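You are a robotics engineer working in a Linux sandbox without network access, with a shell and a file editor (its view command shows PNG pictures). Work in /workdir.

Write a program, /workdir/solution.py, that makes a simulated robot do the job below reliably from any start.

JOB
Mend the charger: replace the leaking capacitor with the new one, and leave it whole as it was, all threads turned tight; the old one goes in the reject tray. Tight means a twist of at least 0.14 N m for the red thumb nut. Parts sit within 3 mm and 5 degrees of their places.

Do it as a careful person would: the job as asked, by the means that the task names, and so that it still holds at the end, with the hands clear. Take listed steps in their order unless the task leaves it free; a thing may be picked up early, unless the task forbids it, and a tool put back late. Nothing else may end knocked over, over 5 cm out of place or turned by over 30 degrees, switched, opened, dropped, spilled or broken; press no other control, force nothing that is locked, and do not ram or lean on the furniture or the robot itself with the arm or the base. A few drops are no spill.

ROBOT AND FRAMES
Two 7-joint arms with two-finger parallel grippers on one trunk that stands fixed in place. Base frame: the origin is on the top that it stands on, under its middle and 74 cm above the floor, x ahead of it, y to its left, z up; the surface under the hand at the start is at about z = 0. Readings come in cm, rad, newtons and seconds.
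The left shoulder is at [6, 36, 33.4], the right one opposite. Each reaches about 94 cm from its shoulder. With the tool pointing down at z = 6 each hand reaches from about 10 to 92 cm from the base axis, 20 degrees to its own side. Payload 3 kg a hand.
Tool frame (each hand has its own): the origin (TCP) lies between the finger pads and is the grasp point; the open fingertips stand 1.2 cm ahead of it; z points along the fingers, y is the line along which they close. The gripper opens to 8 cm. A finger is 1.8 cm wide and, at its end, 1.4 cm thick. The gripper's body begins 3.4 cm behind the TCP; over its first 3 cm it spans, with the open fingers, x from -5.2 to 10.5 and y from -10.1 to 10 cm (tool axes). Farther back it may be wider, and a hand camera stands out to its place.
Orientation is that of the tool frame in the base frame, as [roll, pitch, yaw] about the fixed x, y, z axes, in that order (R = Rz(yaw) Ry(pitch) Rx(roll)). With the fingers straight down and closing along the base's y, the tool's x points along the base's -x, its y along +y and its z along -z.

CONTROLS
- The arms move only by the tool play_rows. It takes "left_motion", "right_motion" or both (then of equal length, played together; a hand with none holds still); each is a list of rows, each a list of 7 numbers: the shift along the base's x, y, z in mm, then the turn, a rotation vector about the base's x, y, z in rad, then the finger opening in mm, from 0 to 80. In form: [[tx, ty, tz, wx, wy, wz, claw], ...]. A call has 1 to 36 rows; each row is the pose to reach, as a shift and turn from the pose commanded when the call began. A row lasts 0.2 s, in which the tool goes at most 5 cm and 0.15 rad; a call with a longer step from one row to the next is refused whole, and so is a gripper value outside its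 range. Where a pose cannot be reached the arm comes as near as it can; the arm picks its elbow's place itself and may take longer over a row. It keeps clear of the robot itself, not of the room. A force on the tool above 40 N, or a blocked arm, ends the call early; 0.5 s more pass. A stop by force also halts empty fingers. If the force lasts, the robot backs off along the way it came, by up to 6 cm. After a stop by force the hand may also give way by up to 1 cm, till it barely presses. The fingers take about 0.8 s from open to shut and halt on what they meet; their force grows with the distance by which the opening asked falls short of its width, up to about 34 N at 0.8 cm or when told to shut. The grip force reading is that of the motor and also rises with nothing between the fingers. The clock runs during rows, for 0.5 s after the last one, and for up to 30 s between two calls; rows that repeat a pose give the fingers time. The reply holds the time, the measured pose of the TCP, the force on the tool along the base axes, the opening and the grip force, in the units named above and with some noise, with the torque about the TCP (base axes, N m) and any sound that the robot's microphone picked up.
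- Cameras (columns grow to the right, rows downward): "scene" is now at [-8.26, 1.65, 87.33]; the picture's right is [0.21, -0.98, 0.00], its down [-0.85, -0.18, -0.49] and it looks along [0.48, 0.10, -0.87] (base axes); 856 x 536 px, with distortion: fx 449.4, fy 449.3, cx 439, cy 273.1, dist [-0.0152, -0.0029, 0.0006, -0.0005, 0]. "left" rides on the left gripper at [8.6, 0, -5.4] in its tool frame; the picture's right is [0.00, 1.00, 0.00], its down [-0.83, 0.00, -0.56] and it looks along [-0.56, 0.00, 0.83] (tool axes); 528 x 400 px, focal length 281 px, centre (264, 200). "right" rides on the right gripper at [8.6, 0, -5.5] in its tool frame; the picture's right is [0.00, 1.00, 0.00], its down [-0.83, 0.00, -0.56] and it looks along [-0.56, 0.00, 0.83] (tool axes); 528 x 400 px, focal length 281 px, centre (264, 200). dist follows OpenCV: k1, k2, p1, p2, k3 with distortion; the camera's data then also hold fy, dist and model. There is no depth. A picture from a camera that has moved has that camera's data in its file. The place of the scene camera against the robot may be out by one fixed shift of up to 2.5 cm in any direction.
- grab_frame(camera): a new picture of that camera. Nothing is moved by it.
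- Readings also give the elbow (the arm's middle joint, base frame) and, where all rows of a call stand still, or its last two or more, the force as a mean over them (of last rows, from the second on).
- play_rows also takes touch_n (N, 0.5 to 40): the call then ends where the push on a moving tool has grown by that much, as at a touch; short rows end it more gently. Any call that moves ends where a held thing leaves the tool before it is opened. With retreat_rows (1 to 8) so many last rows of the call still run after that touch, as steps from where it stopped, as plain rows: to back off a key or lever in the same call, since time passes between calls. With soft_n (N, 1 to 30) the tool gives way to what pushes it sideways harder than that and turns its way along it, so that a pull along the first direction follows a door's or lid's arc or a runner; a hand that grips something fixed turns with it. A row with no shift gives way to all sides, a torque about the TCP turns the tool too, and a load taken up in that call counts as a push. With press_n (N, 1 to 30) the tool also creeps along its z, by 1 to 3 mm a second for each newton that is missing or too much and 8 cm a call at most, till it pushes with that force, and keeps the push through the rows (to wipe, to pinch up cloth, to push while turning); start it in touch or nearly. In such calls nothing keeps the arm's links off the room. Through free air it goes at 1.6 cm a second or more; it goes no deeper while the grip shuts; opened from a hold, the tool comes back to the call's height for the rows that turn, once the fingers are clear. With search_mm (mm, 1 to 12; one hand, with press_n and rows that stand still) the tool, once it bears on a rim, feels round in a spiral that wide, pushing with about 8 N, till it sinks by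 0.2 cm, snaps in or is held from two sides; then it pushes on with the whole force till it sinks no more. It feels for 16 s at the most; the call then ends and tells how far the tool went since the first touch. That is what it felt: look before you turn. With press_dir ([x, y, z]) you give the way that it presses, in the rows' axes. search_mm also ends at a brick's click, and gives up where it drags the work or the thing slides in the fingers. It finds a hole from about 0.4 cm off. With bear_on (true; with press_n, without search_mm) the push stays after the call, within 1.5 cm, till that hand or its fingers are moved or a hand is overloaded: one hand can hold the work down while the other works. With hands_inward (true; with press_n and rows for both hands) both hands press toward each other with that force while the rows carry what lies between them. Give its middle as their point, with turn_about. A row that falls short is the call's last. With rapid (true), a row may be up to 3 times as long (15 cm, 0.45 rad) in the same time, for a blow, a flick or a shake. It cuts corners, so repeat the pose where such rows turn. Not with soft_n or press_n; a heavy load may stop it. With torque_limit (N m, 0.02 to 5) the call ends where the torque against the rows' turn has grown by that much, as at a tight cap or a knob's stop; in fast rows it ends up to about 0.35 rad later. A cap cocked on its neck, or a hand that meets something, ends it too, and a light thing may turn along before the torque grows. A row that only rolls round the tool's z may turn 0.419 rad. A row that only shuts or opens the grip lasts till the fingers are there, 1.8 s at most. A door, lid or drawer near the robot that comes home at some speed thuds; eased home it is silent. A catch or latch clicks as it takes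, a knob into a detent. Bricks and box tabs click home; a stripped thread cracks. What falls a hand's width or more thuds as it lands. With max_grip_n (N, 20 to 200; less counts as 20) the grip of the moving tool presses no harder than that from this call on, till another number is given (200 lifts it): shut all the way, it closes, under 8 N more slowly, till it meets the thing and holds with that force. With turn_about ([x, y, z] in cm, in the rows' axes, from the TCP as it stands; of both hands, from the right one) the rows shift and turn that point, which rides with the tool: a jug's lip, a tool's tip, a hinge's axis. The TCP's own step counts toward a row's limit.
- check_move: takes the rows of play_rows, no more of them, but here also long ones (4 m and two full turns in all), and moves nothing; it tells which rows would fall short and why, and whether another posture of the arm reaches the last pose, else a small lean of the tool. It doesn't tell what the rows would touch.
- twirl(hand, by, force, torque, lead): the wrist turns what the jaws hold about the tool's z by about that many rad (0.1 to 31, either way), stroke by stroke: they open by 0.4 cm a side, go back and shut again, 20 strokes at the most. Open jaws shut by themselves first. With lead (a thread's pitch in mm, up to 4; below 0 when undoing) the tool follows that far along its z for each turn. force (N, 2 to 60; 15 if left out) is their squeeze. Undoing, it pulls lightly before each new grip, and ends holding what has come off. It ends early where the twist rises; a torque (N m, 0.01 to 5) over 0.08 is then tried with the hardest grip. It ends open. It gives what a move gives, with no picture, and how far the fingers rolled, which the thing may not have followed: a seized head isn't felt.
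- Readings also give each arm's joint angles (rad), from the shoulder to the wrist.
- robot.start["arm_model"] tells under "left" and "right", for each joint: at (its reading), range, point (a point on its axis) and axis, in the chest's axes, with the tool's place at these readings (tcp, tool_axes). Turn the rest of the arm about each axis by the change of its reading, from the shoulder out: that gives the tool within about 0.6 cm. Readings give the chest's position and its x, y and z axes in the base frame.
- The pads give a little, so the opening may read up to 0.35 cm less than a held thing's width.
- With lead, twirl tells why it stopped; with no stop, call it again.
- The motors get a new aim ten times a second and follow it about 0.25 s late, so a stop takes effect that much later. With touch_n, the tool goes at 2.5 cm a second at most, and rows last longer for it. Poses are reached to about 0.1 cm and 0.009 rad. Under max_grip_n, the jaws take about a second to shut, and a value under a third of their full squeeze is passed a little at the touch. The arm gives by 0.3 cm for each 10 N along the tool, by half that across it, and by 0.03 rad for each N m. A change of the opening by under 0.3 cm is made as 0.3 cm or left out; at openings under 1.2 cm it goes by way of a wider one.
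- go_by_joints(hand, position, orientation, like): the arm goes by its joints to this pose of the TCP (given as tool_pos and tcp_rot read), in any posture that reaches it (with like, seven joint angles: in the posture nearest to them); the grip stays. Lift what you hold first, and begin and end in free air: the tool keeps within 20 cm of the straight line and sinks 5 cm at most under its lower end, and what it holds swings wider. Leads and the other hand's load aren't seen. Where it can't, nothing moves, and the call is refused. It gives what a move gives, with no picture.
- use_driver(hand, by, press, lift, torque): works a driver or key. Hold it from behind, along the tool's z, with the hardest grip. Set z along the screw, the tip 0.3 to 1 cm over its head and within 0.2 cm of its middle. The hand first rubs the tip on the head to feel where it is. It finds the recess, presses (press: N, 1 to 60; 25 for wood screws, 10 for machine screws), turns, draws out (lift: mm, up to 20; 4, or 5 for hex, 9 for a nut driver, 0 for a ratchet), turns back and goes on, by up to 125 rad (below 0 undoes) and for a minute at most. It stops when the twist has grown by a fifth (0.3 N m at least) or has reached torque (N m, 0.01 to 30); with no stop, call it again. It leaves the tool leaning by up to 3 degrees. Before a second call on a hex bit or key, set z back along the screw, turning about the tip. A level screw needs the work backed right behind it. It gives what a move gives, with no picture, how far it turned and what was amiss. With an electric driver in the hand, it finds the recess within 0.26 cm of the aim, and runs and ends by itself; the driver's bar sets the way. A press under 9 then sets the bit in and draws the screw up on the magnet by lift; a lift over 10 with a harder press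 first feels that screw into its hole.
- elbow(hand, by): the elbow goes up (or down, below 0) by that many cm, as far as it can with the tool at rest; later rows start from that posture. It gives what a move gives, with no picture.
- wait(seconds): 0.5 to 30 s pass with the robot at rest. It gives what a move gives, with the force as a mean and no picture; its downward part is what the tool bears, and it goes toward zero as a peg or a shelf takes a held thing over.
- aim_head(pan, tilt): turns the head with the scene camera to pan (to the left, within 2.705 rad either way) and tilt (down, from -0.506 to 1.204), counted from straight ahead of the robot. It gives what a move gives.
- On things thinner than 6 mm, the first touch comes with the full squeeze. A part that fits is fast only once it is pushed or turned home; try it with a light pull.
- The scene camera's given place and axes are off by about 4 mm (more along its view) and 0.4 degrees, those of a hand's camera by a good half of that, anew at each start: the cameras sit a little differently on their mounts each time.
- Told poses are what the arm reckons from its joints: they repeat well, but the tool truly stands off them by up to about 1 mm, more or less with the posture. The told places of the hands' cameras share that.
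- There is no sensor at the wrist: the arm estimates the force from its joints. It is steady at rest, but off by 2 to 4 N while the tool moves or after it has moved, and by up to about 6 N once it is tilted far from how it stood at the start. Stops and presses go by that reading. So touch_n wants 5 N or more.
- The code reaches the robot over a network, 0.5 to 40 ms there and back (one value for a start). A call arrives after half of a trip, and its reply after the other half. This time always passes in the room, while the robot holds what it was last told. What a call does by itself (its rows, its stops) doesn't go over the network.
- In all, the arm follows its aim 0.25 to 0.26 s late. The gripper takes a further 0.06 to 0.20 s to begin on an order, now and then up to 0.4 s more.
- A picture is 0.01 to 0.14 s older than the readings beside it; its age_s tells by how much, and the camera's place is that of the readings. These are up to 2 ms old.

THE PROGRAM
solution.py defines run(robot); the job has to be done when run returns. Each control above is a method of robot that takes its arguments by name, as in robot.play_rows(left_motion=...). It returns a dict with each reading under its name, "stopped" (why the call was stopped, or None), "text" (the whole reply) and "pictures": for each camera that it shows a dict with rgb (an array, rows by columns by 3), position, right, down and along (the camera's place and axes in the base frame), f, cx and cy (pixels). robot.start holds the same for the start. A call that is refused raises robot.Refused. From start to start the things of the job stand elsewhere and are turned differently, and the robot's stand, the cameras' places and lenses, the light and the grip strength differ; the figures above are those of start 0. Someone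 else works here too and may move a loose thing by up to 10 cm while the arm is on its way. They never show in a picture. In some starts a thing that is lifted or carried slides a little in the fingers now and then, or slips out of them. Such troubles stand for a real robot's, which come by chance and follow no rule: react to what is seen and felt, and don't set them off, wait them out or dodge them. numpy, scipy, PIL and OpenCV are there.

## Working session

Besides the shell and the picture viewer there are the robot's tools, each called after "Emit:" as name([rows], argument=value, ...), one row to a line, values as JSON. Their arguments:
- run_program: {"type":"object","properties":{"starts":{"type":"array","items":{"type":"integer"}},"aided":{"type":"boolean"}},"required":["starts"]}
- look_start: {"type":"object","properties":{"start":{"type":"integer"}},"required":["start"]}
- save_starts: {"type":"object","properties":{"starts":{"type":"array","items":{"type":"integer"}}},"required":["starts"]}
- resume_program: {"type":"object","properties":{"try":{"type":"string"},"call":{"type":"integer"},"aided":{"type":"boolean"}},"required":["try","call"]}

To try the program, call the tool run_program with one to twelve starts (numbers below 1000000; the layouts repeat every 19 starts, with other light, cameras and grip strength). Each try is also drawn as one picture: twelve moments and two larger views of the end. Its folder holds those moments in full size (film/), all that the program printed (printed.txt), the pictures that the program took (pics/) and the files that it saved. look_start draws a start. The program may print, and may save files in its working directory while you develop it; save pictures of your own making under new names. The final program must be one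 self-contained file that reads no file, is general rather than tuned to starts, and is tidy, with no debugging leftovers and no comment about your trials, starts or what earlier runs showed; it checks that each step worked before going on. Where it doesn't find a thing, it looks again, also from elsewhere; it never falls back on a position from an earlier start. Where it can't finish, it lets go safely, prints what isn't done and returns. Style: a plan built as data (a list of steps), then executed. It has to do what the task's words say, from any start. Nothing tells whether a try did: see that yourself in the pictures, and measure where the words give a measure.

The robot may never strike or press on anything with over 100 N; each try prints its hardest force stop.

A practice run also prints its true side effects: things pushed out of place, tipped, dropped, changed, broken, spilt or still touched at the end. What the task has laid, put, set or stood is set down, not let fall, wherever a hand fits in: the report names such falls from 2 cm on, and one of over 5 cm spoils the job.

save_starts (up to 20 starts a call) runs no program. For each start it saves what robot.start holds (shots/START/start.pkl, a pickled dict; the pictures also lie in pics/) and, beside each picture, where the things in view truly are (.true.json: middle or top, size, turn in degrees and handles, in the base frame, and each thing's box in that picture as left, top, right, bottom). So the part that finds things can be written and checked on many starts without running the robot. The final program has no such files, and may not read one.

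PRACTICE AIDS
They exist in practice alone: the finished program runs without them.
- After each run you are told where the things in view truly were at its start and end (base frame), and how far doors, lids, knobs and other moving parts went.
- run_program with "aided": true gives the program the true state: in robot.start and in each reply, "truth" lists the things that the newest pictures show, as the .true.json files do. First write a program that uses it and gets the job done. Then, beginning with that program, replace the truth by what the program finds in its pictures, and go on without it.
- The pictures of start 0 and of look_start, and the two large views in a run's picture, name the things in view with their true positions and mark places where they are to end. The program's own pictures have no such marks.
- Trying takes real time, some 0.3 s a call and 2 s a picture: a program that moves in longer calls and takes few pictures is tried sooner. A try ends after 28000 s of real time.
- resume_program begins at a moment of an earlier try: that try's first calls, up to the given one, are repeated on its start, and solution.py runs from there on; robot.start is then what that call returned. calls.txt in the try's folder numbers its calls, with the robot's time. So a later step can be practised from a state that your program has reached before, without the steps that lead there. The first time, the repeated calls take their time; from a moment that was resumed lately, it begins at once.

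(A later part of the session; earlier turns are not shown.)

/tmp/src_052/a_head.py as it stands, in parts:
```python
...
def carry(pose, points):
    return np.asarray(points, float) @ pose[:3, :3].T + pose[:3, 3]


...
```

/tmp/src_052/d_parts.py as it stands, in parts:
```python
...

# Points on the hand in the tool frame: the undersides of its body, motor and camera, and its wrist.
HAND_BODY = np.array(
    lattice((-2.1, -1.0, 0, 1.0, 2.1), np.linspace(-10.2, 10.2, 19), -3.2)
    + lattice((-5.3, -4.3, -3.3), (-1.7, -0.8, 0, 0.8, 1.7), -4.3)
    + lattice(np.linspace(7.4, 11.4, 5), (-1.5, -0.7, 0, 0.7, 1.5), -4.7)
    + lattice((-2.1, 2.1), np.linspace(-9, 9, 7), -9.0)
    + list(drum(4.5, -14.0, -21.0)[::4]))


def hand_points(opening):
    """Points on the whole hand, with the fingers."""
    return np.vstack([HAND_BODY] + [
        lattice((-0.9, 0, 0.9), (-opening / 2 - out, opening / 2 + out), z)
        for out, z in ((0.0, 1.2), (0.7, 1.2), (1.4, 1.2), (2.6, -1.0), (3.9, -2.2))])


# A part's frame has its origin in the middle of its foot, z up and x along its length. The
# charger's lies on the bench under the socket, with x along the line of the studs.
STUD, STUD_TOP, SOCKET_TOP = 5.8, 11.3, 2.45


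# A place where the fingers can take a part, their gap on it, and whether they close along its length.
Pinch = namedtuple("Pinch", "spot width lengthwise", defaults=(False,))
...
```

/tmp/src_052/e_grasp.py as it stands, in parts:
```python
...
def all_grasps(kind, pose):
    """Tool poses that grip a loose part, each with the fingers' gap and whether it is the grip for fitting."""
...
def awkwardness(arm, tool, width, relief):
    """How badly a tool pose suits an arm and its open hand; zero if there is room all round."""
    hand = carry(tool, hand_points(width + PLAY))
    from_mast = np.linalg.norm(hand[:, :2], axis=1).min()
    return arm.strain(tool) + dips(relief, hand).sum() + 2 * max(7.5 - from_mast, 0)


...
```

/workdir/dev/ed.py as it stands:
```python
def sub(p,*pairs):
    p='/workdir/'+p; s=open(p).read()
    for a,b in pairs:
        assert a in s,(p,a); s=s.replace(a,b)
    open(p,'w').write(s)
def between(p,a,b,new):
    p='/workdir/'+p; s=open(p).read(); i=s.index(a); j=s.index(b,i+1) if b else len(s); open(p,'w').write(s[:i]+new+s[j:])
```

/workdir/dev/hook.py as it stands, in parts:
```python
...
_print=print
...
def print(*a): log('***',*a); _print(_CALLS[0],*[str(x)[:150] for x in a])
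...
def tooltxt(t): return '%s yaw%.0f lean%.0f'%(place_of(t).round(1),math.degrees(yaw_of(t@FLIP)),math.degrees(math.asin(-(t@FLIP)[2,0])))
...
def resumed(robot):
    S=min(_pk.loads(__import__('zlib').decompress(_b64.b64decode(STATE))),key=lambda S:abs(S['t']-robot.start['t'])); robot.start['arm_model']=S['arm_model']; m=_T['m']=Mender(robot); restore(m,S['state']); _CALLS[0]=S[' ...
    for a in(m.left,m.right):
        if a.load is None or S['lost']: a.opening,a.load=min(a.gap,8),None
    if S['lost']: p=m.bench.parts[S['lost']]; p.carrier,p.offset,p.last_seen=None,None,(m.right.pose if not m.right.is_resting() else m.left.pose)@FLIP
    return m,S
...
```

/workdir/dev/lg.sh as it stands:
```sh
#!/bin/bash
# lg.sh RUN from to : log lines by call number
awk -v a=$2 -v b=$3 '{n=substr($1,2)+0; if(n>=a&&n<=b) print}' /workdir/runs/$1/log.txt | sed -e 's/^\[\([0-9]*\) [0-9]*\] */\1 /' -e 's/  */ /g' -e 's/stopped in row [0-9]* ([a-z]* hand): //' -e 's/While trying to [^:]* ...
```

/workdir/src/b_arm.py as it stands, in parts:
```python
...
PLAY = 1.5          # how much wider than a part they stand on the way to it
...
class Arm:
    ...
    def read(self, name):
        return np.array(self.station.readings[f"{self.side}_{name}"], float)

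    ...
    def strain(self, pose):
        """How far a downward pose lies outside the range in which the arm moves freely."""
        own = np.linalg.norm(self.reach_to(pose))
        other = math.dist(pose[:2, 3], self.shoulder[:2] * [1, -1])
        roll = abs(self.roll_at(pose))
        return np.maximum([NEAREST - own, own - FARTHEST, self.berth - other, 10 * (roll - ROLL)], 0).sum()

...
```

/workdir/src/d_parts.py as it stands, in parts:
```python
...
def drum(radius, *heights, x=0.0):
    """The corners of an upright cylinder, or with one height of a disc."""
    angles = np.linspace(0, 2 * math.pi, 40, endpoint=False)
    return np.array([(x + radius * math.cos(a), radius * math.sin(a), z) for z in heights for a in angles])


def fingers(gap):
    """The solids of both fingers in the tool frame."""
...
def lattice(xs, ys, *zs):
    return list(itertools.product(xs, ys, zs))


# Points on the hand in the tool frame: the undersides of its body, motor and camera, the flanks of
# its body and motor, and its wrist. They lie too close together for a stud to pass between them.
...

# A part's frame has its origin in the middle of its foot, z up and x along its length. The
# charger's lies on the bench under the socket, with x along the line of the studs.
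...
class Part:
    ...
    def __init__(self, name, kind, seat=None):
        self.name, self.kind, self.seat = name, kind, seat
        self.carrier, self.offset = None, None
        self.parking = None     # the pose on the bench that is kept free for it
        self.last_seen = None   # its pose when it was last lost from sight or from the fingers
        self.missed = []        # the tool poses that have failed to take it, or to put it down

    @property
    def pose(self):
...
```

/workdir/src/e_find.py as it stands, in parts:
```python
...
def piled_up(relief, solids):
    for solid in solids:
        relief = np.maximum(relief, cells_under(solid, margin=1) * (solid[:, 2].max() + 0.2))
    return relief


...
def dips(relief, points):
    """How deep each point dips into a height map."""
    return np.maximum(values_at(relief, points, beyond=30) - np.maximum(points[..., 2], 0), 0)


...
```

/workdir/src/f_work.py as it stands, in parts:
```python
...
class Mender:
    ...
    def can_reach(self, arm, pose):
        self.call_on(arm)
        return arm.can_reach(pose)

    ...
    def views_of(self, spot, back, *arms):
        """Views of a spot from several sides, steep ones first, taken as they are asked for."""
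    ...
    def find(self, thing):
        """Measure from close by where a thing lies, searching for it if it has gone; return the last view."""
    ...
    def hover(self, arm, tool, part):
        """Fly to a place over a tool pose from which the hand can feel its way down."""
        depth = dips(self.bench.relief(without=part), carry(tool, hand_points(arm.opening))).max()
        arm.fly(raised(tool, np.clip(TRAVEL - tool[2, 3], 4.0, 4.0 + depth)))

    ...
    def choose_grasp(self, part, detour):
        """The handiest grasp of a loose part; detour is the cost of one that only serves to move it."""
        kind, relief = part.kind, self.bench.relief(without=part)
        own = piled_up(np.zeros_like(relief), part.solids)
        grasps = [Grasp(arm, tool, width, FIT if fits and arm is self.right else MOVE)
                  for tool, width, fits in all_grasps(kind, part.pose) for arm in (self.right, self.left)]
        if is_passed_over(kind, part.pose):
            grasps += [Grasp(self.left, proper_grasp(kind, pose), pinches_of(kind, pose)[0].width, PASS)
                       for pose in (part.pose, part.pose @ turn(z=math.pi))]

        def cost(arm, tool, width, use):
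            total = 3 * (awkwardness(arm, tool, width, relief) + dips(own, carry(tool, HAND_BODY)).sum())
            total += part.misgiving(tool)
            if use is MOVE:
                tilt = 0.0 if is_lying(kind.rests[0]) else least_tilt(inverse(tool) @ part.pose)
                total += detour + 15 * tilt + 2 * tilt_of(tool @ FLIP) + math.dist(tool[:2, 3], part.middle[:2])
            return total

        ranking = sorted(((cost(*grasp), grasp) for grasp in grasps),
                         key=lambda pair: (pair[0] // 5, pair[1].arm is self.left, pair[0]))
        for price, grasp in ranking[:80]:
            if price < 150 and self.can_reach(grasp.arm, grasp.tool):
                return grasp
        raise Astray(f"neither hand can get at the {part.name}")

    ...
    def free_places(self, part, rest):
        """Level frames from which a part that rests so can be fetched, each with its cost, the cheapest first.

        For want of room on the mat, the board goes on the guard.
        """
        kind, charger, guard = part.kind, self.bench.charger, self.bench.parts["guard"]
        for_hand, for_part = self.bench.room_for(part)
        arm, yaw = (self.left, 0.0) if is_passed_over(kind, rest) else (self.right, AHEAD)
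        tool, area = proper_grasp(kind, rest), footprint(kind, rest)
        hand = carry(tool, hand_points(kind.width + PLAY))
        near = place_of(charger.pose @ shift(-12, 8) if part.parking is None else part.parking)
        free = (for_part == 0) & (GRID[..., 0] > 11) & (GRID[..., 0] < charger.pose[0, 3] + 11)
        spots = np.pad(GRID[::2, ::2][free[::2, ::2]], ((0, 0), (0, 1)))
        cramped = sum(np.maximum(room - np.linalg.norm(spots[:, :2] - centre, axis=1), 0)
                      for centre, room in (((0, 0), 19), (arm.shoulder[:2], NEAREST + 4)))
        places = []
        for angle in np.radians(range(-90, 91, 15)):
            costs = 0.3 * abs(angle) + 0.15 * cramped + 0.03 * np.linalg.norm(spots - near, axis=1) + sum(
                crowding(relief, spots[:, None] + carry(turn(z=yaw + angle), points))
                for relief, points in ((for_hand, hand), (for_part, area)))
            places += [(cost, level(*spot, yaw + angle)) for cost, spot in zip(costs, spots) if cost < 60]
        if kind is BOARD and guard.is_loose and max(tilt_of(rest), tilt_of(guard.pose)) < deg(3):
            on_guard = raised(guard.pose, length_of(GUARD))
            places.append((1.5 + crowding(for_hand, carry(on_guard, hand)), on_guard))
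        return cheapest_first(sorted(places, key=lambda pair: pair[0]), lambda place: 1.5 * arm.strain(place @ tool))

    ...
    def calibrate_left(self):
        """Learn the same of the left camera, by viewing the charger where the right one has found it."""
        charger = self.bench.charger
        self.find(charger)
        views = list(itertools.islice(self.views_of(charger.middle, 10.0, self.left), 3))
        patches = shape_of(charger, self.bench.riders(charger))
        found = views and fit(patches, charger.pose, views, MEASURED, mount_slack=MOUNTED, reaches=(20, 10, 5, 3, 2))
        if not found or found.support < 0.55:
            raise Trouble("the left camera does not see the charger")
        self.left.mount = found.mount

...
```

Emit:
run_program(starts=[111,105,112,113,114,115,116,117,118,119,130,137], aided=true)

```text
start 111: the program ran to its end; ended at 64 s after 73 calls; force stops 0; side effects: none; picture: runs/059_start111/film.png
truly, at the start (base frame, cm): regulator board middle [22.8, 20.0, 7.9], turned -90.0 degrees; slotted guard middle [22.8, 20.0, 9.5], turned -90.0 degrees; new capacitor middle [11.3, 17.3, 1.5], turned -106.0 degrees; red thumb nut middle [22.8, 25.8, 10.9], turned -90.0 degrees; red thumb nut middle [22.8, 14.2, 10.9], turned -90.0 degrees; leaking capacitor middle [22.8, 20.0, 4.2], turned -90.0 degrees; reject tray top [27.9, -0.5, 0.4], turned 86.0 degrees; charger leaflet middle [46.4, 26.0, 13.3], turned -87.0 degrees; reject tray middle [27.9, -0.5, 1.4], turned -94.0 degrees
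truly, at the end (base frame, cm): regulator board middle [22.8, 20.0, 7.9], turned -90.0 degrees; slotted guard middle [22.8, 20.0, 9.5], turned -90.0 degrees; new capacitor middle [11.3, 17.3, 1.5], turned -106.0 degrees; red thumb nut middle [22.8, 25.8, 10.9], turned -90.0 degrees; red thumb nut middle [22.8, 14.2, 10.9], turned -90.0 degrees; leaking capacitor middle [22.8, 20.0, 4.2], turned -90.0 degrees; reject tray top [27.9, -0.5, 0.4], turned 86.0 degrees; wiring chart middle [54.9, -43.0, 13.3], turned -90.0 degrees
40 While trying to measure the left camera's mount: the left camera does not see the charger.
44 While trying to measure the left camera's mount: the left camera does not see the charger.
48 While trying to measure the left camera's mount: the left camera does not see the charger.
52 While trying to measure the left camera's mount: the left camera does not see the charger.
56 While trying to measure the left camera's mount: the left camera does not see the charger.
60 While trying to measure the left camera's mount: the left camera does not see the charger.
64 While trying to measure the left camera's mount: the left camera does not see the charger.
68 While trying to measure the left camera's mount: the left camera does not see the charger.
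68 Not done: measure the left camera's mount; choose where to put the parts down; undo the first thumb nut; undo the second thumb nut; lift off the guard

start 105: the program ran to its end; ended at 1430 s after 684 calls; force stops 0; side effects: none; picture: runs/059_start105/film.png
truly, at the start (base frame, cm): regulator board middle [27.8, 15.0, 7.9], turned -90.0 degrees; slotted guard middle [27.8, 15.0, 9.5], turned -90.0 degrees; new capacitor middle [17.9, 13.3, 1.5], turned 37.0 degrees; red thumb nut middle [27.8, 20.8, 10.9], turned -90.0 degrees; red thumb nut middle [27.8, 9.2, 10.9], turned -90.0 degrees; leaking capacitor middle [27.8, 15.0, 4.2], turned -90.0 degrees; reject tray top [34.0, -5.5, 0.4], turned 86.0 degrees; charger leaflet middle [54.3, 11.9, 13.3], turned -95.0 degrees; reject tray middle [34.0, -5.5, 1.4], turned -94.0 degrees; charger middle [31.0, 15.0, 5.6], turned -90.0 degrees
truly, at the end (base frame, cm): regulator board middle [27.7, 15.0, 7.9], turned -90.0 degrees; slotted guard middle [27.7, 15.0, 9.4], turned -90.0 degrees; new capacitor middle [27.7, 14.9, 4.2], turned 90.0 degrees; red thumb nut middle [27.6, 20.7, 10.9], turned -152.0 degrees; red thumb nut middle [27.7, 9.1, 10.9], turned 27.0 degrees; leaking capacitor middle [33.3, -4.4, 1.9], turned -86.0 degrees; reject tray top [34.0, -5.5, 0.4], turned 86.0 degrees; wiring chart middle [59.9, -48.0, 13.3], turned -90.0 degrees; red plug middle [31.3, -26.2, 0.7], turned -20.0 degrees; yellow plug middle [27.6, -23.4, 0.7], turned -20.0 degrees; black plug middle [23.7, -24.2, 0.7], turned -20.0 degrees; white plug middle [20.0, -25.4, 0.7], turned -20.0 degrees
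684 The charger is mended.

start 112: the program ran to its end; ended at 1282 s after 550 calls; force stops 0; side effects: none; picture: runs/059_start112/film.png
truly, at the start (base frame, cm): regulator board middle [32.8, 15.0, 7.9], turned -90.0 degrees; slotted guard middle [32.8, 15.0, 9.5], turned -90.0 degrees; new capacitor middle [24.1, -9.1, 1.5], turned 48.0 degrees; red thumb nut middle [32.8, 20.8, 10.9], turned -90.0 degrees; red thumb nut middle [32.8, 9.2, 10.9], turned -90.0 degrees; leaking capacitor middle [32.8, 15.0, 4.2], turned -90.0 degrees; reject tray top [39.2, -6.0, 0.4], turned 101.0 degrees; charger leaflet middle [60.6, 20.9, 13.3], turned -97.0 degrees; charger middle [36.0, 15.0, 5.6], turned -90.0 degrees; wiring chart middle [64.9, -48.0, 13.3], turned -90.0 degrees
truly, at the end (base frame, cm): regulator board middle [32.5, 15.0, 7.9], turned -89.0 degrees; spacer sleeve middle [32.5, 20.8, 8.5], turned -95.0 degrees; slotted guard middle [32.5, 15.0, 9.4], turned -90.0 degrees; new capacitor middle [32.6, 14.9, 4.2], turned 90.0 degrees; red thumb nut middle [32.5, 20.7, 10.9], turned -150.0 degrees; red thumb nut middle [32.6, 9.1, 10.9], turned 32.0 degrees; leaking capacitor middle [39.1, -5.2, 1.9], turned 25.0 degrees; reject tray top [39.2, -6.0, 0.4], turned 101.0 degrees; wiring chart middle [64.9, -48.0, 13.3], turned -90.0 degrees; red plug middle [36.3, -26.2, 0.7], turned -20.0 degrees; white plug middle [25.0, -25.4, 0.7], turned -20.0 degrees; black plug middle [28.7, -24.2, 0.7], turned -20.0 degrees; yellow plug middle [32.6, -23.4, 0.7], turned -20.0 degrees
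550 The charger is mended.

start 113: the program ran to its end; ended at 1286 s after 549 calls; force stops 0; side effects: none; picture: runs/059_start113/film.png
truly, at the start (base frame, cm): regulator board middle [32.8, 20.0, 7.9], turned -90.0 degrees; spacer sleeve middle [32.8, 14.2, 8.5], turned -90.0 degrees; slotted guard middle [32.8, 20.0, 9.5], turned -90.0 degrees; new capacitor middle [28.3, -4.9, 1.5], turned 101.0 degrees; red thumb nut middle [32.8, 25.8, 10.9], turned -90.0 degrees; red thumb nut middle [32.8, 14.2, 10.9], turned -90.0 degrees; leaking capacitor middle [32.8, 20.0, 4.2], turned -90.0 degrees; reject tray top [38.5, 1.6, 0.4], turned 95.0 degrees; charger leaflet middle [58.0, 10.7, 13.3], turned -82.0 degrees; reject tray middle [38.5, 1.6, 1.4], turned -85.0 degrees; charger middle [36.0, 20.0, 5.6], turned -90.0 degrees; red plug middle [36.3, -21.2, 0.7], turned -20.0 degrees
truly, at the end (base frame, cm): regulator board middle [32.7, 20.1, 7.9], turned -90.0 degrees; slotted guard middle [32.7, 20.1, 9.4], turned -91.0 degrees; new capacitor middle [32.7, 20.0, 4.2], turned 90.0 degrees; red thumb nut middle [32.7, 25.8, 10.9], turned -153.0 degrees; red thumb nut middle [32.6, 14.2, 10.9], turned 76.0 degrees; leaking capacitor middle [38.8, 0.8, 1.9], turned -73.0 degrees; reject tray top [38.5, 1.6, 0.4], turned 95.0 degrees; wiring chart middle [64.9, -43.0, 13.3], turned -90.0 degrees
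549 The charger is mended.

start 114: the program ran to its end; ended at 1323 s after 571 calls; force stops 0; side effects: none; picture: runs/059_start114/film.png
truly, at the start (base frame, cm): regulator board middle [32.8, 15.0, 7.9], turned -90.0 degrees; slotted guard middle [32.8, 15.0, 9.5], turned -90.0 degrees; new capacitor middle [24.1, 18.1, 1.5], turned 151.0 degrees; red thumb nut middle [32.8, 20.8, 10.9], turned -90.0 degrees; red thumb nut middle [32.8, 9.2, 10.9], turned -90.0 degrees; leaking capacitor middle [32.8, 15.0, 4.2], turned -90.0 degrees; reject tray top [38.5, -1.2, 0.4], turned 97.0 degrees; charger leaflet middle [56.7, 16.8, 13.3], turned -89.0 degrees; reject tray middle [38.5, -1.2, 1.4], turned -83.0 degrees; charger middle [36.0, 15.0, 5.6], turned -90.0 degrees; capacitor holder middle [25.1, 0.4, 0.6], turned -119.0 degrees; yellow plug middle [32.6, -23.4, 0.7], turned -20.0 degrees; red plug middle [36.3, -26.2, 0.7], turned -20.0 degrees
truly, at the end (base frame, cm): regulator board middle [32.7, 15.1, 7.9], turned -90.0 degrees; spacer sleeve middle [32.6, 9.3, 8.5], turned -92.0 degrees; slotted guard middle [32.6, 15.1, 9.4], turned -90.0 degrees; new capacitor middle [32.6, 15.0, 4.2], turned 90.0 degrees; red thumb nut middle [32.7, 20.8, 10.9], turned -151.0 degrees; red thumb nut middle [32.6, 9.2, 10.9], turned 30.0 degrees; leaking capacitor middle [37.8, 0.2, 1.9], turned -60.0 degrees; reject tray top [38.5, -1.2, 0.4], turned 97.0 degrees; wiring chart middle [64.9, -48.0, 13.3], turned -90.0 degrees; red plug middle [36.3, -26.2, 0.7], turned -20.0 degrees; white plug middle [25.0, -25.4, 0.7], turned -20.0 degrees; black plug middle [28.7, -24.2, 0.7], turned -20.0 degrees; yellow plug middle [32.6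, -23.4, 0.7], turned -20.0 degrees
571 The charger is mended.

start 115: the program ran to its end; ended at 1358 s after 603 calls; force stops 0; side effects: none; picture: runs/059_start115/film.png
truly, at the start (base frame, cm): regulator board middle [22.8, 15.0, 7.9], turned -90.0 degrees; slotted guard middle [22.8, 15.0, 9.5], turned -90.0 degrees; new capacitor middle [12.3, 9.3, 1.5], turned 173.0 degrees; red thumb nut middle [22.8, 20.8, 10.9], turned -90.0 degrees; red thumb nut middle [22.8, 9.2, 10.9], turned -90.0 degrees; reject tray top [34.2, -1.0, 0.4], turned 89.0 degrees; charger leaflet middle [51.0, 14.0, 13.3], turned -89.0 degrees; reject tray middle [34.2, -1.0, 1.4], turned -91.0 degrees; charger middle [26.0, 15.0, 5.6], turned -90.0 degrees
truly, at the end (base frame, cm): regulator board middle [22.6, 15.0, 7.9], turned -90.0 degrees; slotted guard middle [22.5, 15.0, 9.4], turned -90.0 degrees; new capacitor middle [22.6, 15.0, 4.2], turned 91.0 degrees; red thumb nut middle [22.6, 20.8, 10.9], turned 165.0 degrees; red thumb nut middle [22.7, 9.2, 10.9], turned 89.0 degrees; leaking capacitor middle [33.1, -0.1, 1.9], turned -81.0 degrees; reject tray top [34.2, -1.0, 0.4], turned 89.0 degrees; wiring chart middle [54.9, -48.0, 13.3], turned -90.0 degrees; red plug middle [26.3, -26.2, 0.7], turned -20.0 degrees
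431 While trying to turn the second thumb nut tight: the second nut is not where it was.
603 The charger is mended.

start 116: the program ran to its end; ended at 1320 s after 555 calls; force stops 0; side effects: none; picture: runs/059_start116/film.png
truly, at the start (base frame, cm): regulator board middle [32.8, 15.0, 7.9], turned -90.0 degrees; slotted guard middle [32.8, 15.0, 9.5], turned -90.0 degrees; new capacitor middle [25.0, -8.4, 1.5], turned 135.0 degrees; red thumb nut middle [32.8, 20.8, 10.9], turned -90.0 degrees; red thumb nut middle [32.8, 9.2, 10.9], turned -90.0 degrees; leaking capacitor middle [32.8, 15.0, 4.2], turned -90.0 degrees; reject tray top [41.8, -3.3, 0.4], turned 97.0 degrees; charger leaflet middle [59.4, 10.4, 13.3], turned -90.0 degrees; reject tray middle [41.8, -3.3, 1.4], turned -83.0 degrees; charger middle [36.0, 15.0, 5.6], turned -90.0 degrees; red plug middle [36.3, -26.2, 0.7], turned -20.0 degrees; yellow plug middle [32.6, -23.4, 0.7], turned -20.0 degrees
truly, at the end (base frame, cm): regulator board middle [32.7, 15.2, 7.9], turned -91.0 degrees; spacer sleeve middle [32.8, 20.8, 8.5], turned -97.0 degrees; slotted guard middle [32.8, 15.1, 9.4], turned -91.0 degrees; new capacitor middle [32.7, 15.1, 4.2], turned 90.0 degrees; red thumb nut middle [32.8, 20.9, 10.9], turned 177.0 degrees; red thumb nut middle [32.6, 9.3, 10.9], turned 68.0 degrees; leaking capacitor middle [42.5, -2.4, 1.9], turned -60.0 degrees; reject tray top [41.8, -3.3, 0.4], turned 97.0 degrees; wiring chart middle [64.9, -48.0, 13.3], turned -90.0 degrees; red plug middle [36.3, -26.2, 0.7], turned -20.0 degrees; white plug middle [25.0, -25.4, 0.7], turned -20.0 degrees; black plug middle [28.7, -24.2, 0.7], turned -20.0 degrees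; yellow plug middle [32.6, -23.4, 0.7], turned -20.0 degrees
555 The charger is mended.

start 117: the program ran to its end; ended at 1333 s after 582 calls; force stops 0; side effects: none; picture: runs/059_start117/film.png
truly, at the start (base frame, cm): regulator board middle [22.8, 15.0, 7.9], turned -90.0 degrees; slotted guard middle [22.8, 15.0, 9.5], turned -90.0 degrees; new capacitor middle [12.1, 14.3, 1.5], turned -30.0 degrees; red thumb nut middle [22.8, 20.8, 10.9], turned -90.0 degrees; red thumb nut middle [22.8, 9.2, 10.9], turned -90.0 degrees; leaking capacitor middle [22.8, 15.0, 4.2], turned -90.0 degrees; reject tray top [32.5, -3.2, 0.4], turned 93.0 degrees; charger leaflet middle [52.4, 20.7, 13.3], turned -88.0 degrees; reject tray middle [32.5, -3.2, 1.4], turned -87.0 degrees; charger middle [26.0, 15.0, 5.6], turned -90.0 degrees
truly, at the end (base frame, cm): regulator board middle [22.6, 15.1, 7.9], turned -90.0 degrees; slotted guard middle [22.6, 15.1, 9.4], turned -90.0 degrees; new capacitor middle [22.6, 15.0, 4.2], turned 89.0 degrees; red thumb nut middle [22.7, 20.8, 10.9], turned 54.0 degrees; red thumb nut middle [22.7, 9.2, 10.9], turned 87.0 degrees; leaking capacitor middle [31.9, -2.9, 1.9], turned 105.0 degrees; reject tray top [32.6, -3.2, 0.4], turned 93.0 degrees; wiring chart middle [54.9, -48.0, 13.3], turned -90.0 degrees; red plug middle [26.3, -26.2, 0.7], turned -20.0 degrees
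582 The charger is mended.

start 118: the program ran to its end; ended at 1360 s after 613 calls; force stops 0; side effects: none; picture: runs/059_start118/film.png
truly, at the start (base frame, cm): regulator board middle [22.8, 20.0, 7.9], turned -90.0 degrees; slotted guard middle [22.8, 20.0, 9.5], turned -90.0 degrees; new capacitor middle [15.2, -2.1, 1.5], turned 16.0 degrees; red thumb nut middle [22.8, 25.8, 10.9], turned -90.0 degrees; red thumb nut middle [22.8, 14.2, 10.9], turned -90.0 degrees; reject tray top [29.2, -1.9, 0.4], turned 74.0 degrees; charger leaflet middle [49.5, 22.4, 13.3], turned -80.0 degrees; reject tray middle [29.2, -1.9, 1.4], turned -106.0 degrees; charger middle [26.0, 20.0, 5.6], turned -90.0 degrees
truly, at the end (base frame, cm): regulator board middle [22.6, 20.1, 7.9], turned -90.0 degrees; slotted guard middle [22.7, 20.1, 9.4], turned -89.0 degrees; new capacitor middle [22.7, 20.0, 4.2], turned 91.0 degrees; red thumb nut middle [22.7, 25.8, 10.9], turned -151.0 degrees; red thumb nut middle [22.8, 14.2, 10.9], turned 89.0 degrees; leaking capacitor middle [30.3, -1.3, 1.9], turned -6.0 degrees; reject tray top [29.2, -1.9, 0.4], turned 74.0 degrees; wiring chart middle [54.9, -43.0, 13.3], turned -90.0 degrees
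361 While trying to put the board back: the guard is not where it was.
613 The charger is mended.

start 119: the program ran to its end; ended at 1310 s after 593 calls; force stops 0; side effects: none; picture: runs/059_start119/film.png
truly, at the start (base frame, cm): regulator board middle [22.8, 15.0, 7.9], turned -90.0 degrees; slotted guard middle [22.8, 15.0, 9.5], turned -90.0 degrees; new capacitor middle [12.5, -9.7, 1.5], turned 101.0 degrees; red thumb nut middle [22.8, 20.8, 10.9], turned -90.0 degrees; red thumb nut middle [22.8, 9.2, 10.9], turned -90.0 degrees; reject tray top [29.3, -5.5, 0.4], turned 84.0 degrees; charger leaflet middle [49.1, 6.4, 13.3], turned -81.0 degrees; reject tray middle [29.3, -5.5, 1.4], turned -96.0 degrees; charger middle [26.0, 15.0, 5.6], turned -90.0 degrees; red plug middle [26.3, -26.2, 0.7], turned -20.0 degrees
truly, at the end (base frame, cm): regulator board middle [22.7, 15.1, 7.9], turned -91.0 degrees; slotted guard middle [22.7, 15.1, 9.4], turned -91.0 degrees; new capacitor middle [22.7, 15.1, 4.2], turned 90.0 degrees; red thumb nut middle [22.7, 20.8, 10.9], turned 51.0 degrees; red thumb nut middle [22.7, 9.2, 10.9], turned 84.0 degrees; leaking capacitor middle [28.8, -6.1, 1.9], turned 92.0 degrees; reject tray top [29.3, -5.5, 0.4], turned 84.0 degrees; wiring chart middle [54.9, -48.0, 13.3], turned -90.0 degrees; red plug middle [26.3, -26.2, 0.7], turned -20.0 degrees
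155 While trying to undo the second thumb nut: the right hand cannot reach [ 20. -11.   6.].
593 The charger is mended.

start 130: the program ran to its end; ended at 66 s after 73 calls; force stops 0; side effects: none; picture: runs/059_start130/film.png
truly, at the start (base frame, cm): regulator board middle [22.8, 20.0, 7.9], turned -90.0 degrees; slotted guard middle [22.8, 20.0, 9.5], turned -90.0 degrees; new capacitor middle [11.3, 17.3, 1.5], turned -106.0 degrees; red thumb nut middle [22.8, 25.8, 10.9], turned -90.0 degrees; red thumb nut middle [22.8, 14.2, 10.9], turned -90.0 degrees; reject tray top [27.9, -0.5, 0.4], turned 86.0 degrees; charger leaflet middle [46.4, 26.0, 13.3], turned -87.0 degrees; reject tray middle [27.9, -0.5, 1.4], turned -94.0 degrees; charger middle [26.0, 20.0, 5.6], turned -90.0 degrees
truly, at the end (base frame, cm): regulator board middle [22.8, 20.0, 7.9], turned -90.0 degrees; slotted guard middle [22.8, 20.0, 9.5], turned -90.0 degrees; new capacitor middle [11.3, 17.3, 1.5], turned -106.0 degrees; red thumb nut middle [22.8, 25.8, 10.9], turned -90.0 degrees; red thumb nut middle [22.8, 14.2, 10.9], turned -90.0 degrees; reject tray top [27.9, -0.5, 0.4], turned 86.0 degrees; wiring chart middle [54.9, -43.0, 13.3], turned -90.0 degrees
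40 While trying to measure the left camera's mount: the left camera does not see the charger.
44 While trying to measure the left camera's mount: the left camera does not see the charger.
48 While trying to measure the left camera's mount: the left camera does not see the charger.
52 While trying to measure the left camera's mount: the left camera does not see the charger.
56 While trying to measure the left camera's mount: the left camera does not see the charger.
60 While trying to measure the left camera's mount: the left camera does not see the charger.
64 While trying to measure the left camera's mount: the left camera does not see the charger.
68 While trying to measure the left camera's mount: the left camera does not see the charger.
68 Not done: measure the left camera's mount; choose where to put the parts down; undo the first thumb nut; undo the second thumb nut; lift off the guard

start 137: the program ran to its end; ended at 868 s after 447 calls; force stops 0; side effects: none; picture: runs/059_start137/film.png
truly, at the start (base frame, cm): regulator board middle [22.8, 20.0, 7.9], turned -90.0 degrees; slotted guard middle [22.8, 20.0, 9.5], turned -90.0 degrees; new capacitor middle [15.2, -2.1, 1.5], turned 16.0 degrees; red thumb nut middle [22.8, 25.8, 10.9], turned -90.0 degrees; red thumb nut middle [22.8, 14.2, 10.9], turned -90.0 degrees; reject tray top [29.2, -1.9, 0.4], turned 74.0 degrees; charger leaflet middle [49.5, 22.4, 13.3], turned -80.0 degrees; reject tray middle [29.2, -1.9, 1.4], turned -106.0 degrees
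truly, at the end (base frame, cm): regulator board middle [26.9, 39.9, 1.3], turned 2.0 degrees; spacer sleeve middle [27.8, -13.0, 1.6], turned 160.0 degrees; spacer sleeve middle [14.9, 4.8, 1.6], turned -120.0 degrees; slotted guard middle [18.2, -11.0, 0.8], turned 0.0 degrees; new capacitor middle [22.9, 20.0, 4.2], turned 90.0 degrees; red thumb nut middle [28.9, 8.2, 0.7], turned -112.0 degrees; red thumb nut middle [21.1, 5.8, 0.7], turned -117.0 degrees; leaking capacitor middle [29.9, -1.2, 1.9], turned -9.0 degrees; reject tray top [29.2, -1.9, 0.4], turned 74.0 degrees; wiring chart middle [54.9, -43.0, 13.3], turned -90.0 degrees
91 While trying to undo the first thumb nut: the first nut slipped out of the fingers.
366 While trying to put the board back: the fingers missed the board.
394 While trying to put the board back: neither hand can get at the board.
402 While trying to put the board back: neither hand can get at the board.
410 While trying to put the board back: neither hand can get at the board.
418 While trying to put the board back: neither hand can get at the board.
426 While trying to put the board back: neither hand can get at the board.
434 While trying to put the board back: neither hand can get at the board.
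442 While trying to put the board back: neither hand can get at the board.
442 Not done: put the board back; put the second sleeve back; put the first sleeve back; put the guard back; turn the second thumb nut tight; turn the fir
```

```bash
cd /workdir; grep -n "first nu\|{" runs/059_start137/log.txt | head -3 | cut -c1-250; dev/lg.sh 059_start137 225 262 200 | grep -v STEP; echo; dev/lg.sh 059_start137 352 396 200; echo; dev/lg.sh 059_start119 148 160 200;  awk '$1>=148 && $1<=160' runs/059_start119/joints.txt | cut -c1-70
```

```text
7:[66 83] {'old capa': False, 'new capa': (17, 0, 0), 'board': False, 'first sl': (15, 5, 75), 'second s': (28, -12, 15), 'guard': (17, -10, 165), 'first nu': (21, 6, 45), 'second n': (29, 8, 90)}
17:[91 278] *** While trying to undo the first thumb nut: the first nut slipped out of the fingers.
18:[104 287]    examine first nut at [20.  6.  1.] s0.87/m49/t0/z-0.0 s0.86/m48/t0/z-0.0 s0.85/m38/t5/z0.1 n18 2s [19.89  5.63  0.68] yaw14.7 tilt0.0 err[ 0.09  0.13 -0.02] true -178.0/0
225 take hold[-0.02 -0. 2.19] rot[0. 0.2 0.2] gap1.40
230 choose_place [ 28. -13. 2.2] yaw0 lean0 tilt0 rest0
234 play_rows z2.18 F [1.5, -0.9, -2.5] gap 1.36 TOUCH 
237 set_down second sleeve s0.99 [ 27.83 -12.97 1.6 ] yaw0.4 err[0.03 0.03 0. ] true 160.0/0
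241 find charger [26.07 20.17 5.6 ] yaw90.0 err[ 0.07 0.17 -0. ] true -90.0/0
245 confirm charger d[ 0.01 -0.04 0. ] dyaw0.0 s0.68
248 take hold[-0.02 -0. 1.8 ] rot[-0. -0.3 0. ] gap2.97
255 choose_place [26. 33. 1.8] yaw180 lean0 tilt0 rest0
259 play_rows z1.82 F [1.0, 0.5, 0.0] gap 2.97 TOUCH 
262 set_down board s0.82 [26.2 33.15 1.2 ] yaw-179.6 err[ 0.1 0.15 -0.1 ] true 0.0/0

353 find charger [26.03 20.2 5.6 ] yaw90.0 err[ 0.03 0.2 -0. ] true -90.0/0
357 find board [26.22 33.15 1.2 ] yaw-179.5 err[ 0.12 0.15 -0.1 ] true 0.0/0
358 choose_grasp right move it w3.0 [25.7 33.1 1.8] yaw-180 lean-0 awk21.0
362 confirm board d[-0.02 0. 0. ] dyaw-0.0 s0.86
366 *** the fingers missed the board.
369 elbow z18.00 F [-0.6, 0.1, -0.4] gap 4.49 right hand OOR: row 1 
372 find charger [26.04 20.2 5.6 ] yaw89.9 err[ 0.04 0.2 -0. ] true -90.0/0
394 examine board at [27. 40. 1.] s0.83/m261/t0/z-0.0 s0.83/m260/t0/z-0.0 s0.82/m253/t0/z-0.0 n22 2s [27.03 39.89 1.2 ] yaw-178.2 err[ 0.13 -0.01 -0.1 ] true 2.0/0
394 find board [27.03 39.89 1.2 ] yaw-178.2 err[ 0.13 -0.01 -0.1 ] true 2.0/0
394 *** neither hand can get at the board.

152 choose_place [ 20.1 -11. 2.3] yaw-0 lean-0 tilt0 rest0
155 play_rows z6.94 F [0.1, -1.7, -2.8] gap 2.08 right hand OOR: row 19 (row 19: joint 4 at its end (1 is at the shoulder); short by 0.6 cm and 0.0 rad) 
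155 *** the right hand cannot reach [ 20. -11. 6.].
157 choose_place [ 22.1 -11.9 2.3] yaw45 lean-0 tilt0 rest0
158 elbow z18.01 F [1.7, 0.9, -1.4] gap 2.08 right hand OOR: row 1 
155 play_ [ 20. -11.   7.] [-0.4 -0.1  1.6  3.   0.5  0.1  0.7] [-26. 
156 play_ [ 20. -11.  18.] [ 0.3 -0.8  0.9  3.   0.8  0.9  0.5] [-26. 
158 elbow [ 20. -11.  18.] [ 0.5 -0.6  0.7  3.   0.6  0.7  0.7] [-26. 
160 play_ [ 22. -12.   6.] [-0.3 -0.8  1.8  2.9  1.6  0.8 -0.8] [-26. 
```

```bash
cd /workdir && cat > /tmp/e61.py <<'E'
exec(open('/workdir/dev/ed.py').read())
between('src/d_parts.py','# Points on the hand in the tool frame','# A part\'s frame has','''# Points on the hand in the tool frame: the undersides of its body, motor and camera, and its wrist.
HAND_BODY = np.array(
    lattice((-2.1, -1.0, 0, 1.0, 2.1), np.linspace(-10.2, 10.2, 19), -3.2)
    + lattice((-5.3, -4.3, -3.3), (-1.7, -0.8, 0, 0.8, 1.7), -4.3)
    + lattice(np.linspace(7.4, 11.4, 5), (-1.5, -0.7, 0, 0.7, 1.5), -4.7)
    + lattice((-2.1, 2.1), np.linspace(-9, 9, 7), -9.0)
    + list(drum(4.5, -14.0, -21.0)[::4]))
# Points on the side of the motor, which is underneath when the hand leans; no stud fits between them.
HAND_FLANK = np.array(
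    lattice((-2.1,), np.linspace(-10.2, 10.2, 13), -5.2, -7.2)
    + lattice((-5.3,), (-1.7, 0, 1.7), -6.2, -8.1)
    + [point for point in drum(4.5, -10.5, -12.5, -16.0)[::2] if point[0] < -2])


def hand_points(tool, opening):
    """Points on the whole hand at a tool pose, with the fingers."""
    tips = [lattice((-0.9, 0, 0.9), (-opening / 2 - out, opening / 2 + out), z)
            for out, z in ((0.0, 1.2), (0.7, 1.2), (1.4, 1.2), (2.6, -1.0), (3.9, -2.2))]
    return carry(tool, np.vstack([HAND_BODY, *tips, *[HAND_FLANK] * int(tool[2, 0] > 0.3)]))


''')
sub('src/e_grasp.py',('carry(tool, hand_points(width + PLAY))','hand_points(tool, width + PLAY)'))
sub('src/f_work.py',('carry(tool, hand_points(arm.opening))','hand_points(tool, arm.opening)'),('carry(tool, hand_points(kind.width + PLAY))','hand_points(tool, kind.width + PLAY)'))
E
python3 /tmp/e61.py; grep -n "hand_points" src/*.py dev/hook.py | cut -c1-140; cat > dev/far.py <<'E'
def run(robot):
    m,S=resumed(robot); _T['m']=m; part=m.bench.parts['board']; m.find(part)
    kind,relief=part.kind,m.bench.relief(without=part)
    cv2.imwrite('relief.png',cv2.resize(cv2.applyColorMap((np.sqrt(relief/30)*255).astype(np.uint8),cv2.COLORMAP_JET)[::-1,::-1],None,fx=4,fy=4,interpolation=0))
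    own=piled_up(np.zeros_like(relief),part.solids)
    for arm in (m.right,m.left):
        G=sorted(((awkwardness(arm,t,w,relief)+dips(own,carry(t,HAND_BODY)).sum(),i,t,w) for i,(t,w,f) in enumerate(all_grasps(kind,part.pose))))
        for c,i,t,w in G[:13:2]:
            h=hand_points(t,w+PLAY); d=dips(relief,h)
            _print(arm.side,'%.0f'%c,tooltxt(t),w,'strain %.1f dips %.0f own %.1f'%(arm.strain(t),d.sum(),dips(own,carry(t,HAND_BODY)).sum()),h[d.argmax()].round(),m.can_reach(arm,t))
E
cd dev && python3 state.py 059_start137:394:13:13 && cd .. && ./build.sh st.py far.py
```

```text
src/d_parts.py:44:def hand_points(tool, opening):
src/e_grasp.py:78:    hand = hand_points(tool, width + PLAY)
src/f_work.py:147:        depth = dips(self.bench.relief(without=part), hand_points(tool, arm.opening)).max()
src/f_work.py:257:        hand = hand_points(tool, kind.width + PLAY)
059_start137:394:13:13 394 828.7 s grab_frame
```

Emit:
resume_program(try="runs/059_start137", call=394, aided=true)

```text
start 137: the program ran to its end; ended at 852 s after 45 calls; force stops 0; side effects: none; picture: runs/060_start137/film.png
truly, at the start (base frame, cm): regulator board middle [22.8, 20.0, 7.9], turned -90.0 degrees; slotted guard middle [22.8, 20.0, 9.5], turned -90.0 degrees; new capacitor middle [15.2, -2.1, 1.5], turned 16.0 degrees; red thumb nut middle [22.8, 25.8, 10.9], turned -90.0 degrees; red thumb nut middle [22.8, 14.2, 10.9], turned -90.0 degrees; reject tray top [29.2, -1.9, 0.4], turned 74.0 degrees; charger leaflet middle [49.5, 22.4, 13.3], turned -80.0 degrees; reject tray middle [29.2, -1.9, 1.4], turned -106.0 degrees
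truly, at the end (base frame, cm): regulator board middle [26.9, 39.9, 1.3], turned 2.0 degrees; spacer sleeve middle [27.8, -13.0, 1.6], turned 160.0 degrees; spacer sleeve middle [14.9, 4.8, 1.6], turned -120.0 degrees; slotted guard middle [18.2, -11.0, 0.8], turned 0.0 degrees; new capacitor middle [22.9, 20.0, 4.2], turned 90.0 degrees; red thumb nut middle [28.9, 8.2, 0.7], turned -112.0 degrees; red thumb nut middle [21.1, 5.8, 0.7], turned -117.0 degrees; leaking capacitor middle [29.9, -1.2, 1.9], turned -9.0 degrees; reject tray top [29.2, -1.9, 0.4], turned 74.0 degrees; charger leaflet middle [49.5, 22.4, 13.3], turned -80.0 degrees; wiring chart middle [54.9, -43.0, 13.3], turned -90.0 degrees; charger middle [26.0, 20.0, 5.6], turned -90.0 degrees
right 83 [27.  39.9  2.8] yaw92 lean-0 4.08 strain 10.8 dips 72 own 0.0 [17. 39.  6.] False
right 127 [27.  40.4  2.8] yaw92 lean-25 4.08 strain 2.9 dips 124 own 0.0 [37. 37.  5.] True
right 150 [27.  39.9  2.8] yaw92 lean-25 4.08 strain 2.4 dips 148 own 0.0 [37. 37.  5.] True
right 196 [27.  39.4  2.8] yaw92 lean25 4.08 strain 18.8 dips 177 own 0.0 [17. 39.  7.] False
right 270 [27.  39.4  2.8] yaw-88 lean25 4.08 strain 7.4 dips 262 own 0.0 [17. 36.  5.] True
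right 281 [27.  40.4  2.8] yaw-88 lean45 4.08 strain 5.7 dips 275 own 0.0 [17. 36.  4.] True
right 305 [27.  39.4  2.8] yaw-88 lean45 4.08 strain 5.8 dips 300 own 0.0 [17. 35.  4.] True
left 79 [27.  40.4  2.8] yaw92 lean-0 4.08 strain 7.3 dips 72 own 0.0 [17. 39.  6.] False
left 128 [27.  39.4  2.8] yaw92 lean-0 4.08 strain 7.9 dips 120 own 0.0 [17. 39.  6.] False
left 159 [27.  39.9  2.8] yaw92 lean-25 4.08 strain 11.3 dips 148 own 0.0 [37. 37.  5.] False
left 184 [27.  39.4  2.8] yaw92 lean-25 4.08 strain 11.4 dips 172 own 0.0 [37. 36.  5.] False
left 269 [27.  39.4  2.8] yaw-88 lean25 4.08 strain 6.5 dips 262 own 0.0 [17. 36.  5.] False
left 276 [27.  39.9  2.8] yaw92 lean25 4.08 strain 4.1 dips 272 own 0.0 [17. 39.  7.] False
left 304 [27.  39.4  2.8] yaw-88 lean45 4.08 strain 4.2 dips 300 own 0.0 [17. 35.  4.] False
```

```bash
cd /workdir && python3 - <<'E'
from PIL import Image
import glob
A=Image.open('runs/060_start137/relief.png').convert('RGB')
f=sorted(glob.glob('runs/060_start137/film/*'))
print(A.size,f[-3:])
B=Image.open('runs/059_start137/pics/000_scene.png').convert('RGB')
s=Image.new('RGB',(A.width+B.width,max(A.height,B.height))); s.paste(A,(0,0)); s.paste(B,(A.width,0)); s.save('/tmp/a.png')
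E
for r in 059_start118 046_start42 047_start80 046_start73 053_start111 046_start61; do echo $r; grep -h "{" runs/$r/log.txt | cut -c1-250; grep -h "set_down \(board\|guard\)" runs/$r/log.txt | cut -c1-80; done
```

```text
(840, 560) ['runs/060_start137/film/09_626s.png', 'runs/060_start137/film/10_740s.png', 'runs/060_start137/film/11_852s.png']
059_start118
[66 83] {'old capa': False, 'new capa': (17, 0, 0), 'board': False, 'first sl': (14, 5, 60), 'second s': (21, -4, 0), 'guard': (20, -11, 165), 'first nu': (20, 6, 45), 'second n': (29, 8, 90)}
[172 524]    set_down guard s0.81 [ 18.04 -11.17   0.8 ] yaw-0.4 tilt0.0 err[ 0.
[246 620]    set_down board s0.84 [ 18.11 -11.23   2.8 ] yaw-0.2 tilt0.0 err[ 0.
[370 788]    set_down board s0.75 [13.02 -2.06  1.2 ] yaw30.1 tilt0.0 err[ 0.02 
046_start42
[66 83] {'old capa': False, 'new capa': (17, 0, 0), 'board': False, 'first sl': (15, 5, 75), 'second s': (21, -4, 0), 'guard': (20, -11, 165), 'first nu': (21, 6, 45), 'second n': (29, 8, 90)}
[158 513]    set_down guard s0.85 [ 19.12 -11.05   0.8 ] yaw0.3 tilt0.0 err[ 0.1
[235 612]    set_down board s0.83 [ 19.27 -11.17   2.8 ] yaw0.3 tilt0.0 err[ 0.0
047_start80
[66 81] {'old capa': False, 'new capa': (17, 0, 0), 'board': False, 'first sl': (13, 4, 60), 'second s': (21, -4, 165), 'guard': (19, -11, 165), 'first nu': (20, 6, 45), 'second n': (29, 8, 90)}
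[168 511]    set_down guard s0.98 [ 17.78 -11.09   0.8 ] yaw-179.6 tilt0.0 err[-
[247 612]    set_down board s0.72 [ 17.59 -11.23   2.8 ] yaw-179.1 tilt0.0 err[-
[451 878]    set_down guard s0.85 [17.02 -4.08  0.8 ] yaw119.9 tilt0.0 err[ 0.02
046_start73
[66 83] {'old capa': False, 'new capa': (27, -13, 0), 'board': False, 'first sl': (31, -9, 90), 'second s': (23, -13, 90), 'guard': (16, -7, 75), 'first nu': (24, -9, 90), 'second n': (20, 4, 30)}
[149 556]    set_down guard s0.97 [16.34 -7.06  0.8 ] yaw74.9 tilt0.0 err[ 0.14 
[231 641]    set_down board s0.91 [16.45 -7.17  2.8 ] yaw74.8 tilt0.0 err[ 0.05 
053_start111
[66 83] {'old capa': False, 'new capa': (26, -13, 0), 'board': False, 'first sl': (20, 5, 30), 'second s': (13, 12, 60), 'guard': (16, -7, 90), 'first nu': (22, -10, 90), 'second n': (31, -9, 90)}
[148 529]    set_down guard s0.94 [14.79 -7.09  0.8 ] yaw105.1 tilt0.0 err[-0.01
[222 621]    set_down board s0.84 [14.79 -7.01  2.8 ] yaw105.1 tilt0.0 err[-0.01
046_start61
[66 82] {'old capa': False, 'new capa': (17, 0, 0), 'board': False, 'first sl': (15, 5, 75), 'second s': (12, 3, 60), 'guard': (19, -10, 165), 'first nu': (21, 6, 105), 'second n': (29, 8, 90)}
[154 510]    set_down guard s0.63 [20.02 -9.91  0.8 ] yaw164.8 tilt0.0 err[-0.08
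[225 597]    set_down board s0.87 [20.04 -9.77  2.8 ] yaw164.6 tilt0.0 err[-0.06
```

View /tmp/a.png

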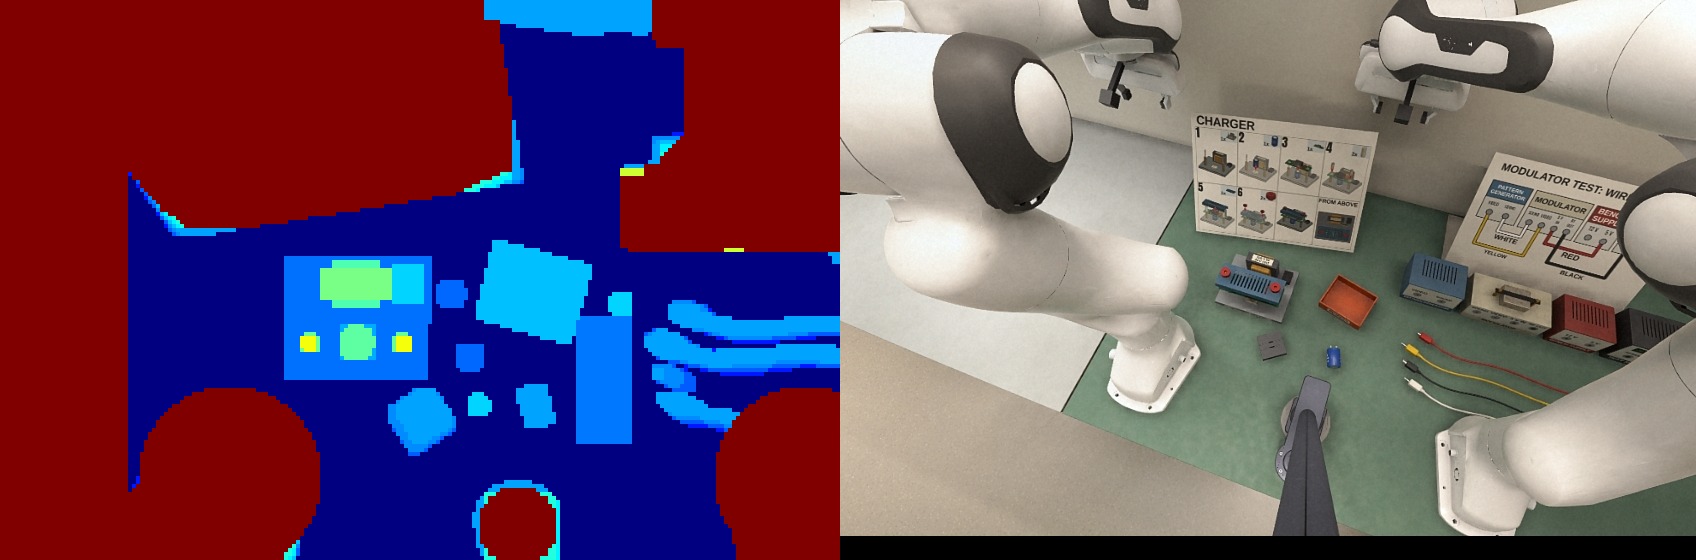

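```bash
cd /workdir && cat > /tmp/e62.py <<'E'
exec(open('/workdir/dev/ed.py').read())
sub('src/f_work.py',
('''        """The handiest grasp of a loose part; detour is the cost of one that only serves to move it."""
''','''        """The handiest grasp of a loose part; detour is the cost of one that only serves to move it.

        The height map errs on the high side, so a tighter grasp is allowed each time that none was found.
        """
'''),
('''            if price < 150 and self.can_reach(grasp.arm, grasp.tool):
                return grasp
''','''            if price < 150 * min(1 + part.refusals, 4) and self.can_reach(grasp.arm, grasp.tool):
                return grasp
        part.refusals += 1
'''),
('''        views = list(itertools.islice(self.views_of(charger.middle, 10.0, self.left), 3))
''','''        offered = (view for back in (10.0, 14.0, 6.0) for view in self.views_of(charger.middle, back, self.left))
        views = list(itertools.islice(offered, 3))
'''))
sub('src/d_parts.py',('''to put it down
''','''to put it down
        self.refusals = 0       # how often no grasp was found for it
'''))
E
python3 /tmp/e62.py && cd dev && python3 state.py 059_start137:394:13:13 && cd .. && ./build.sh st.py res.py
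```

```text
059_start137:394:13:13 394 828.7 s grab_frame
```

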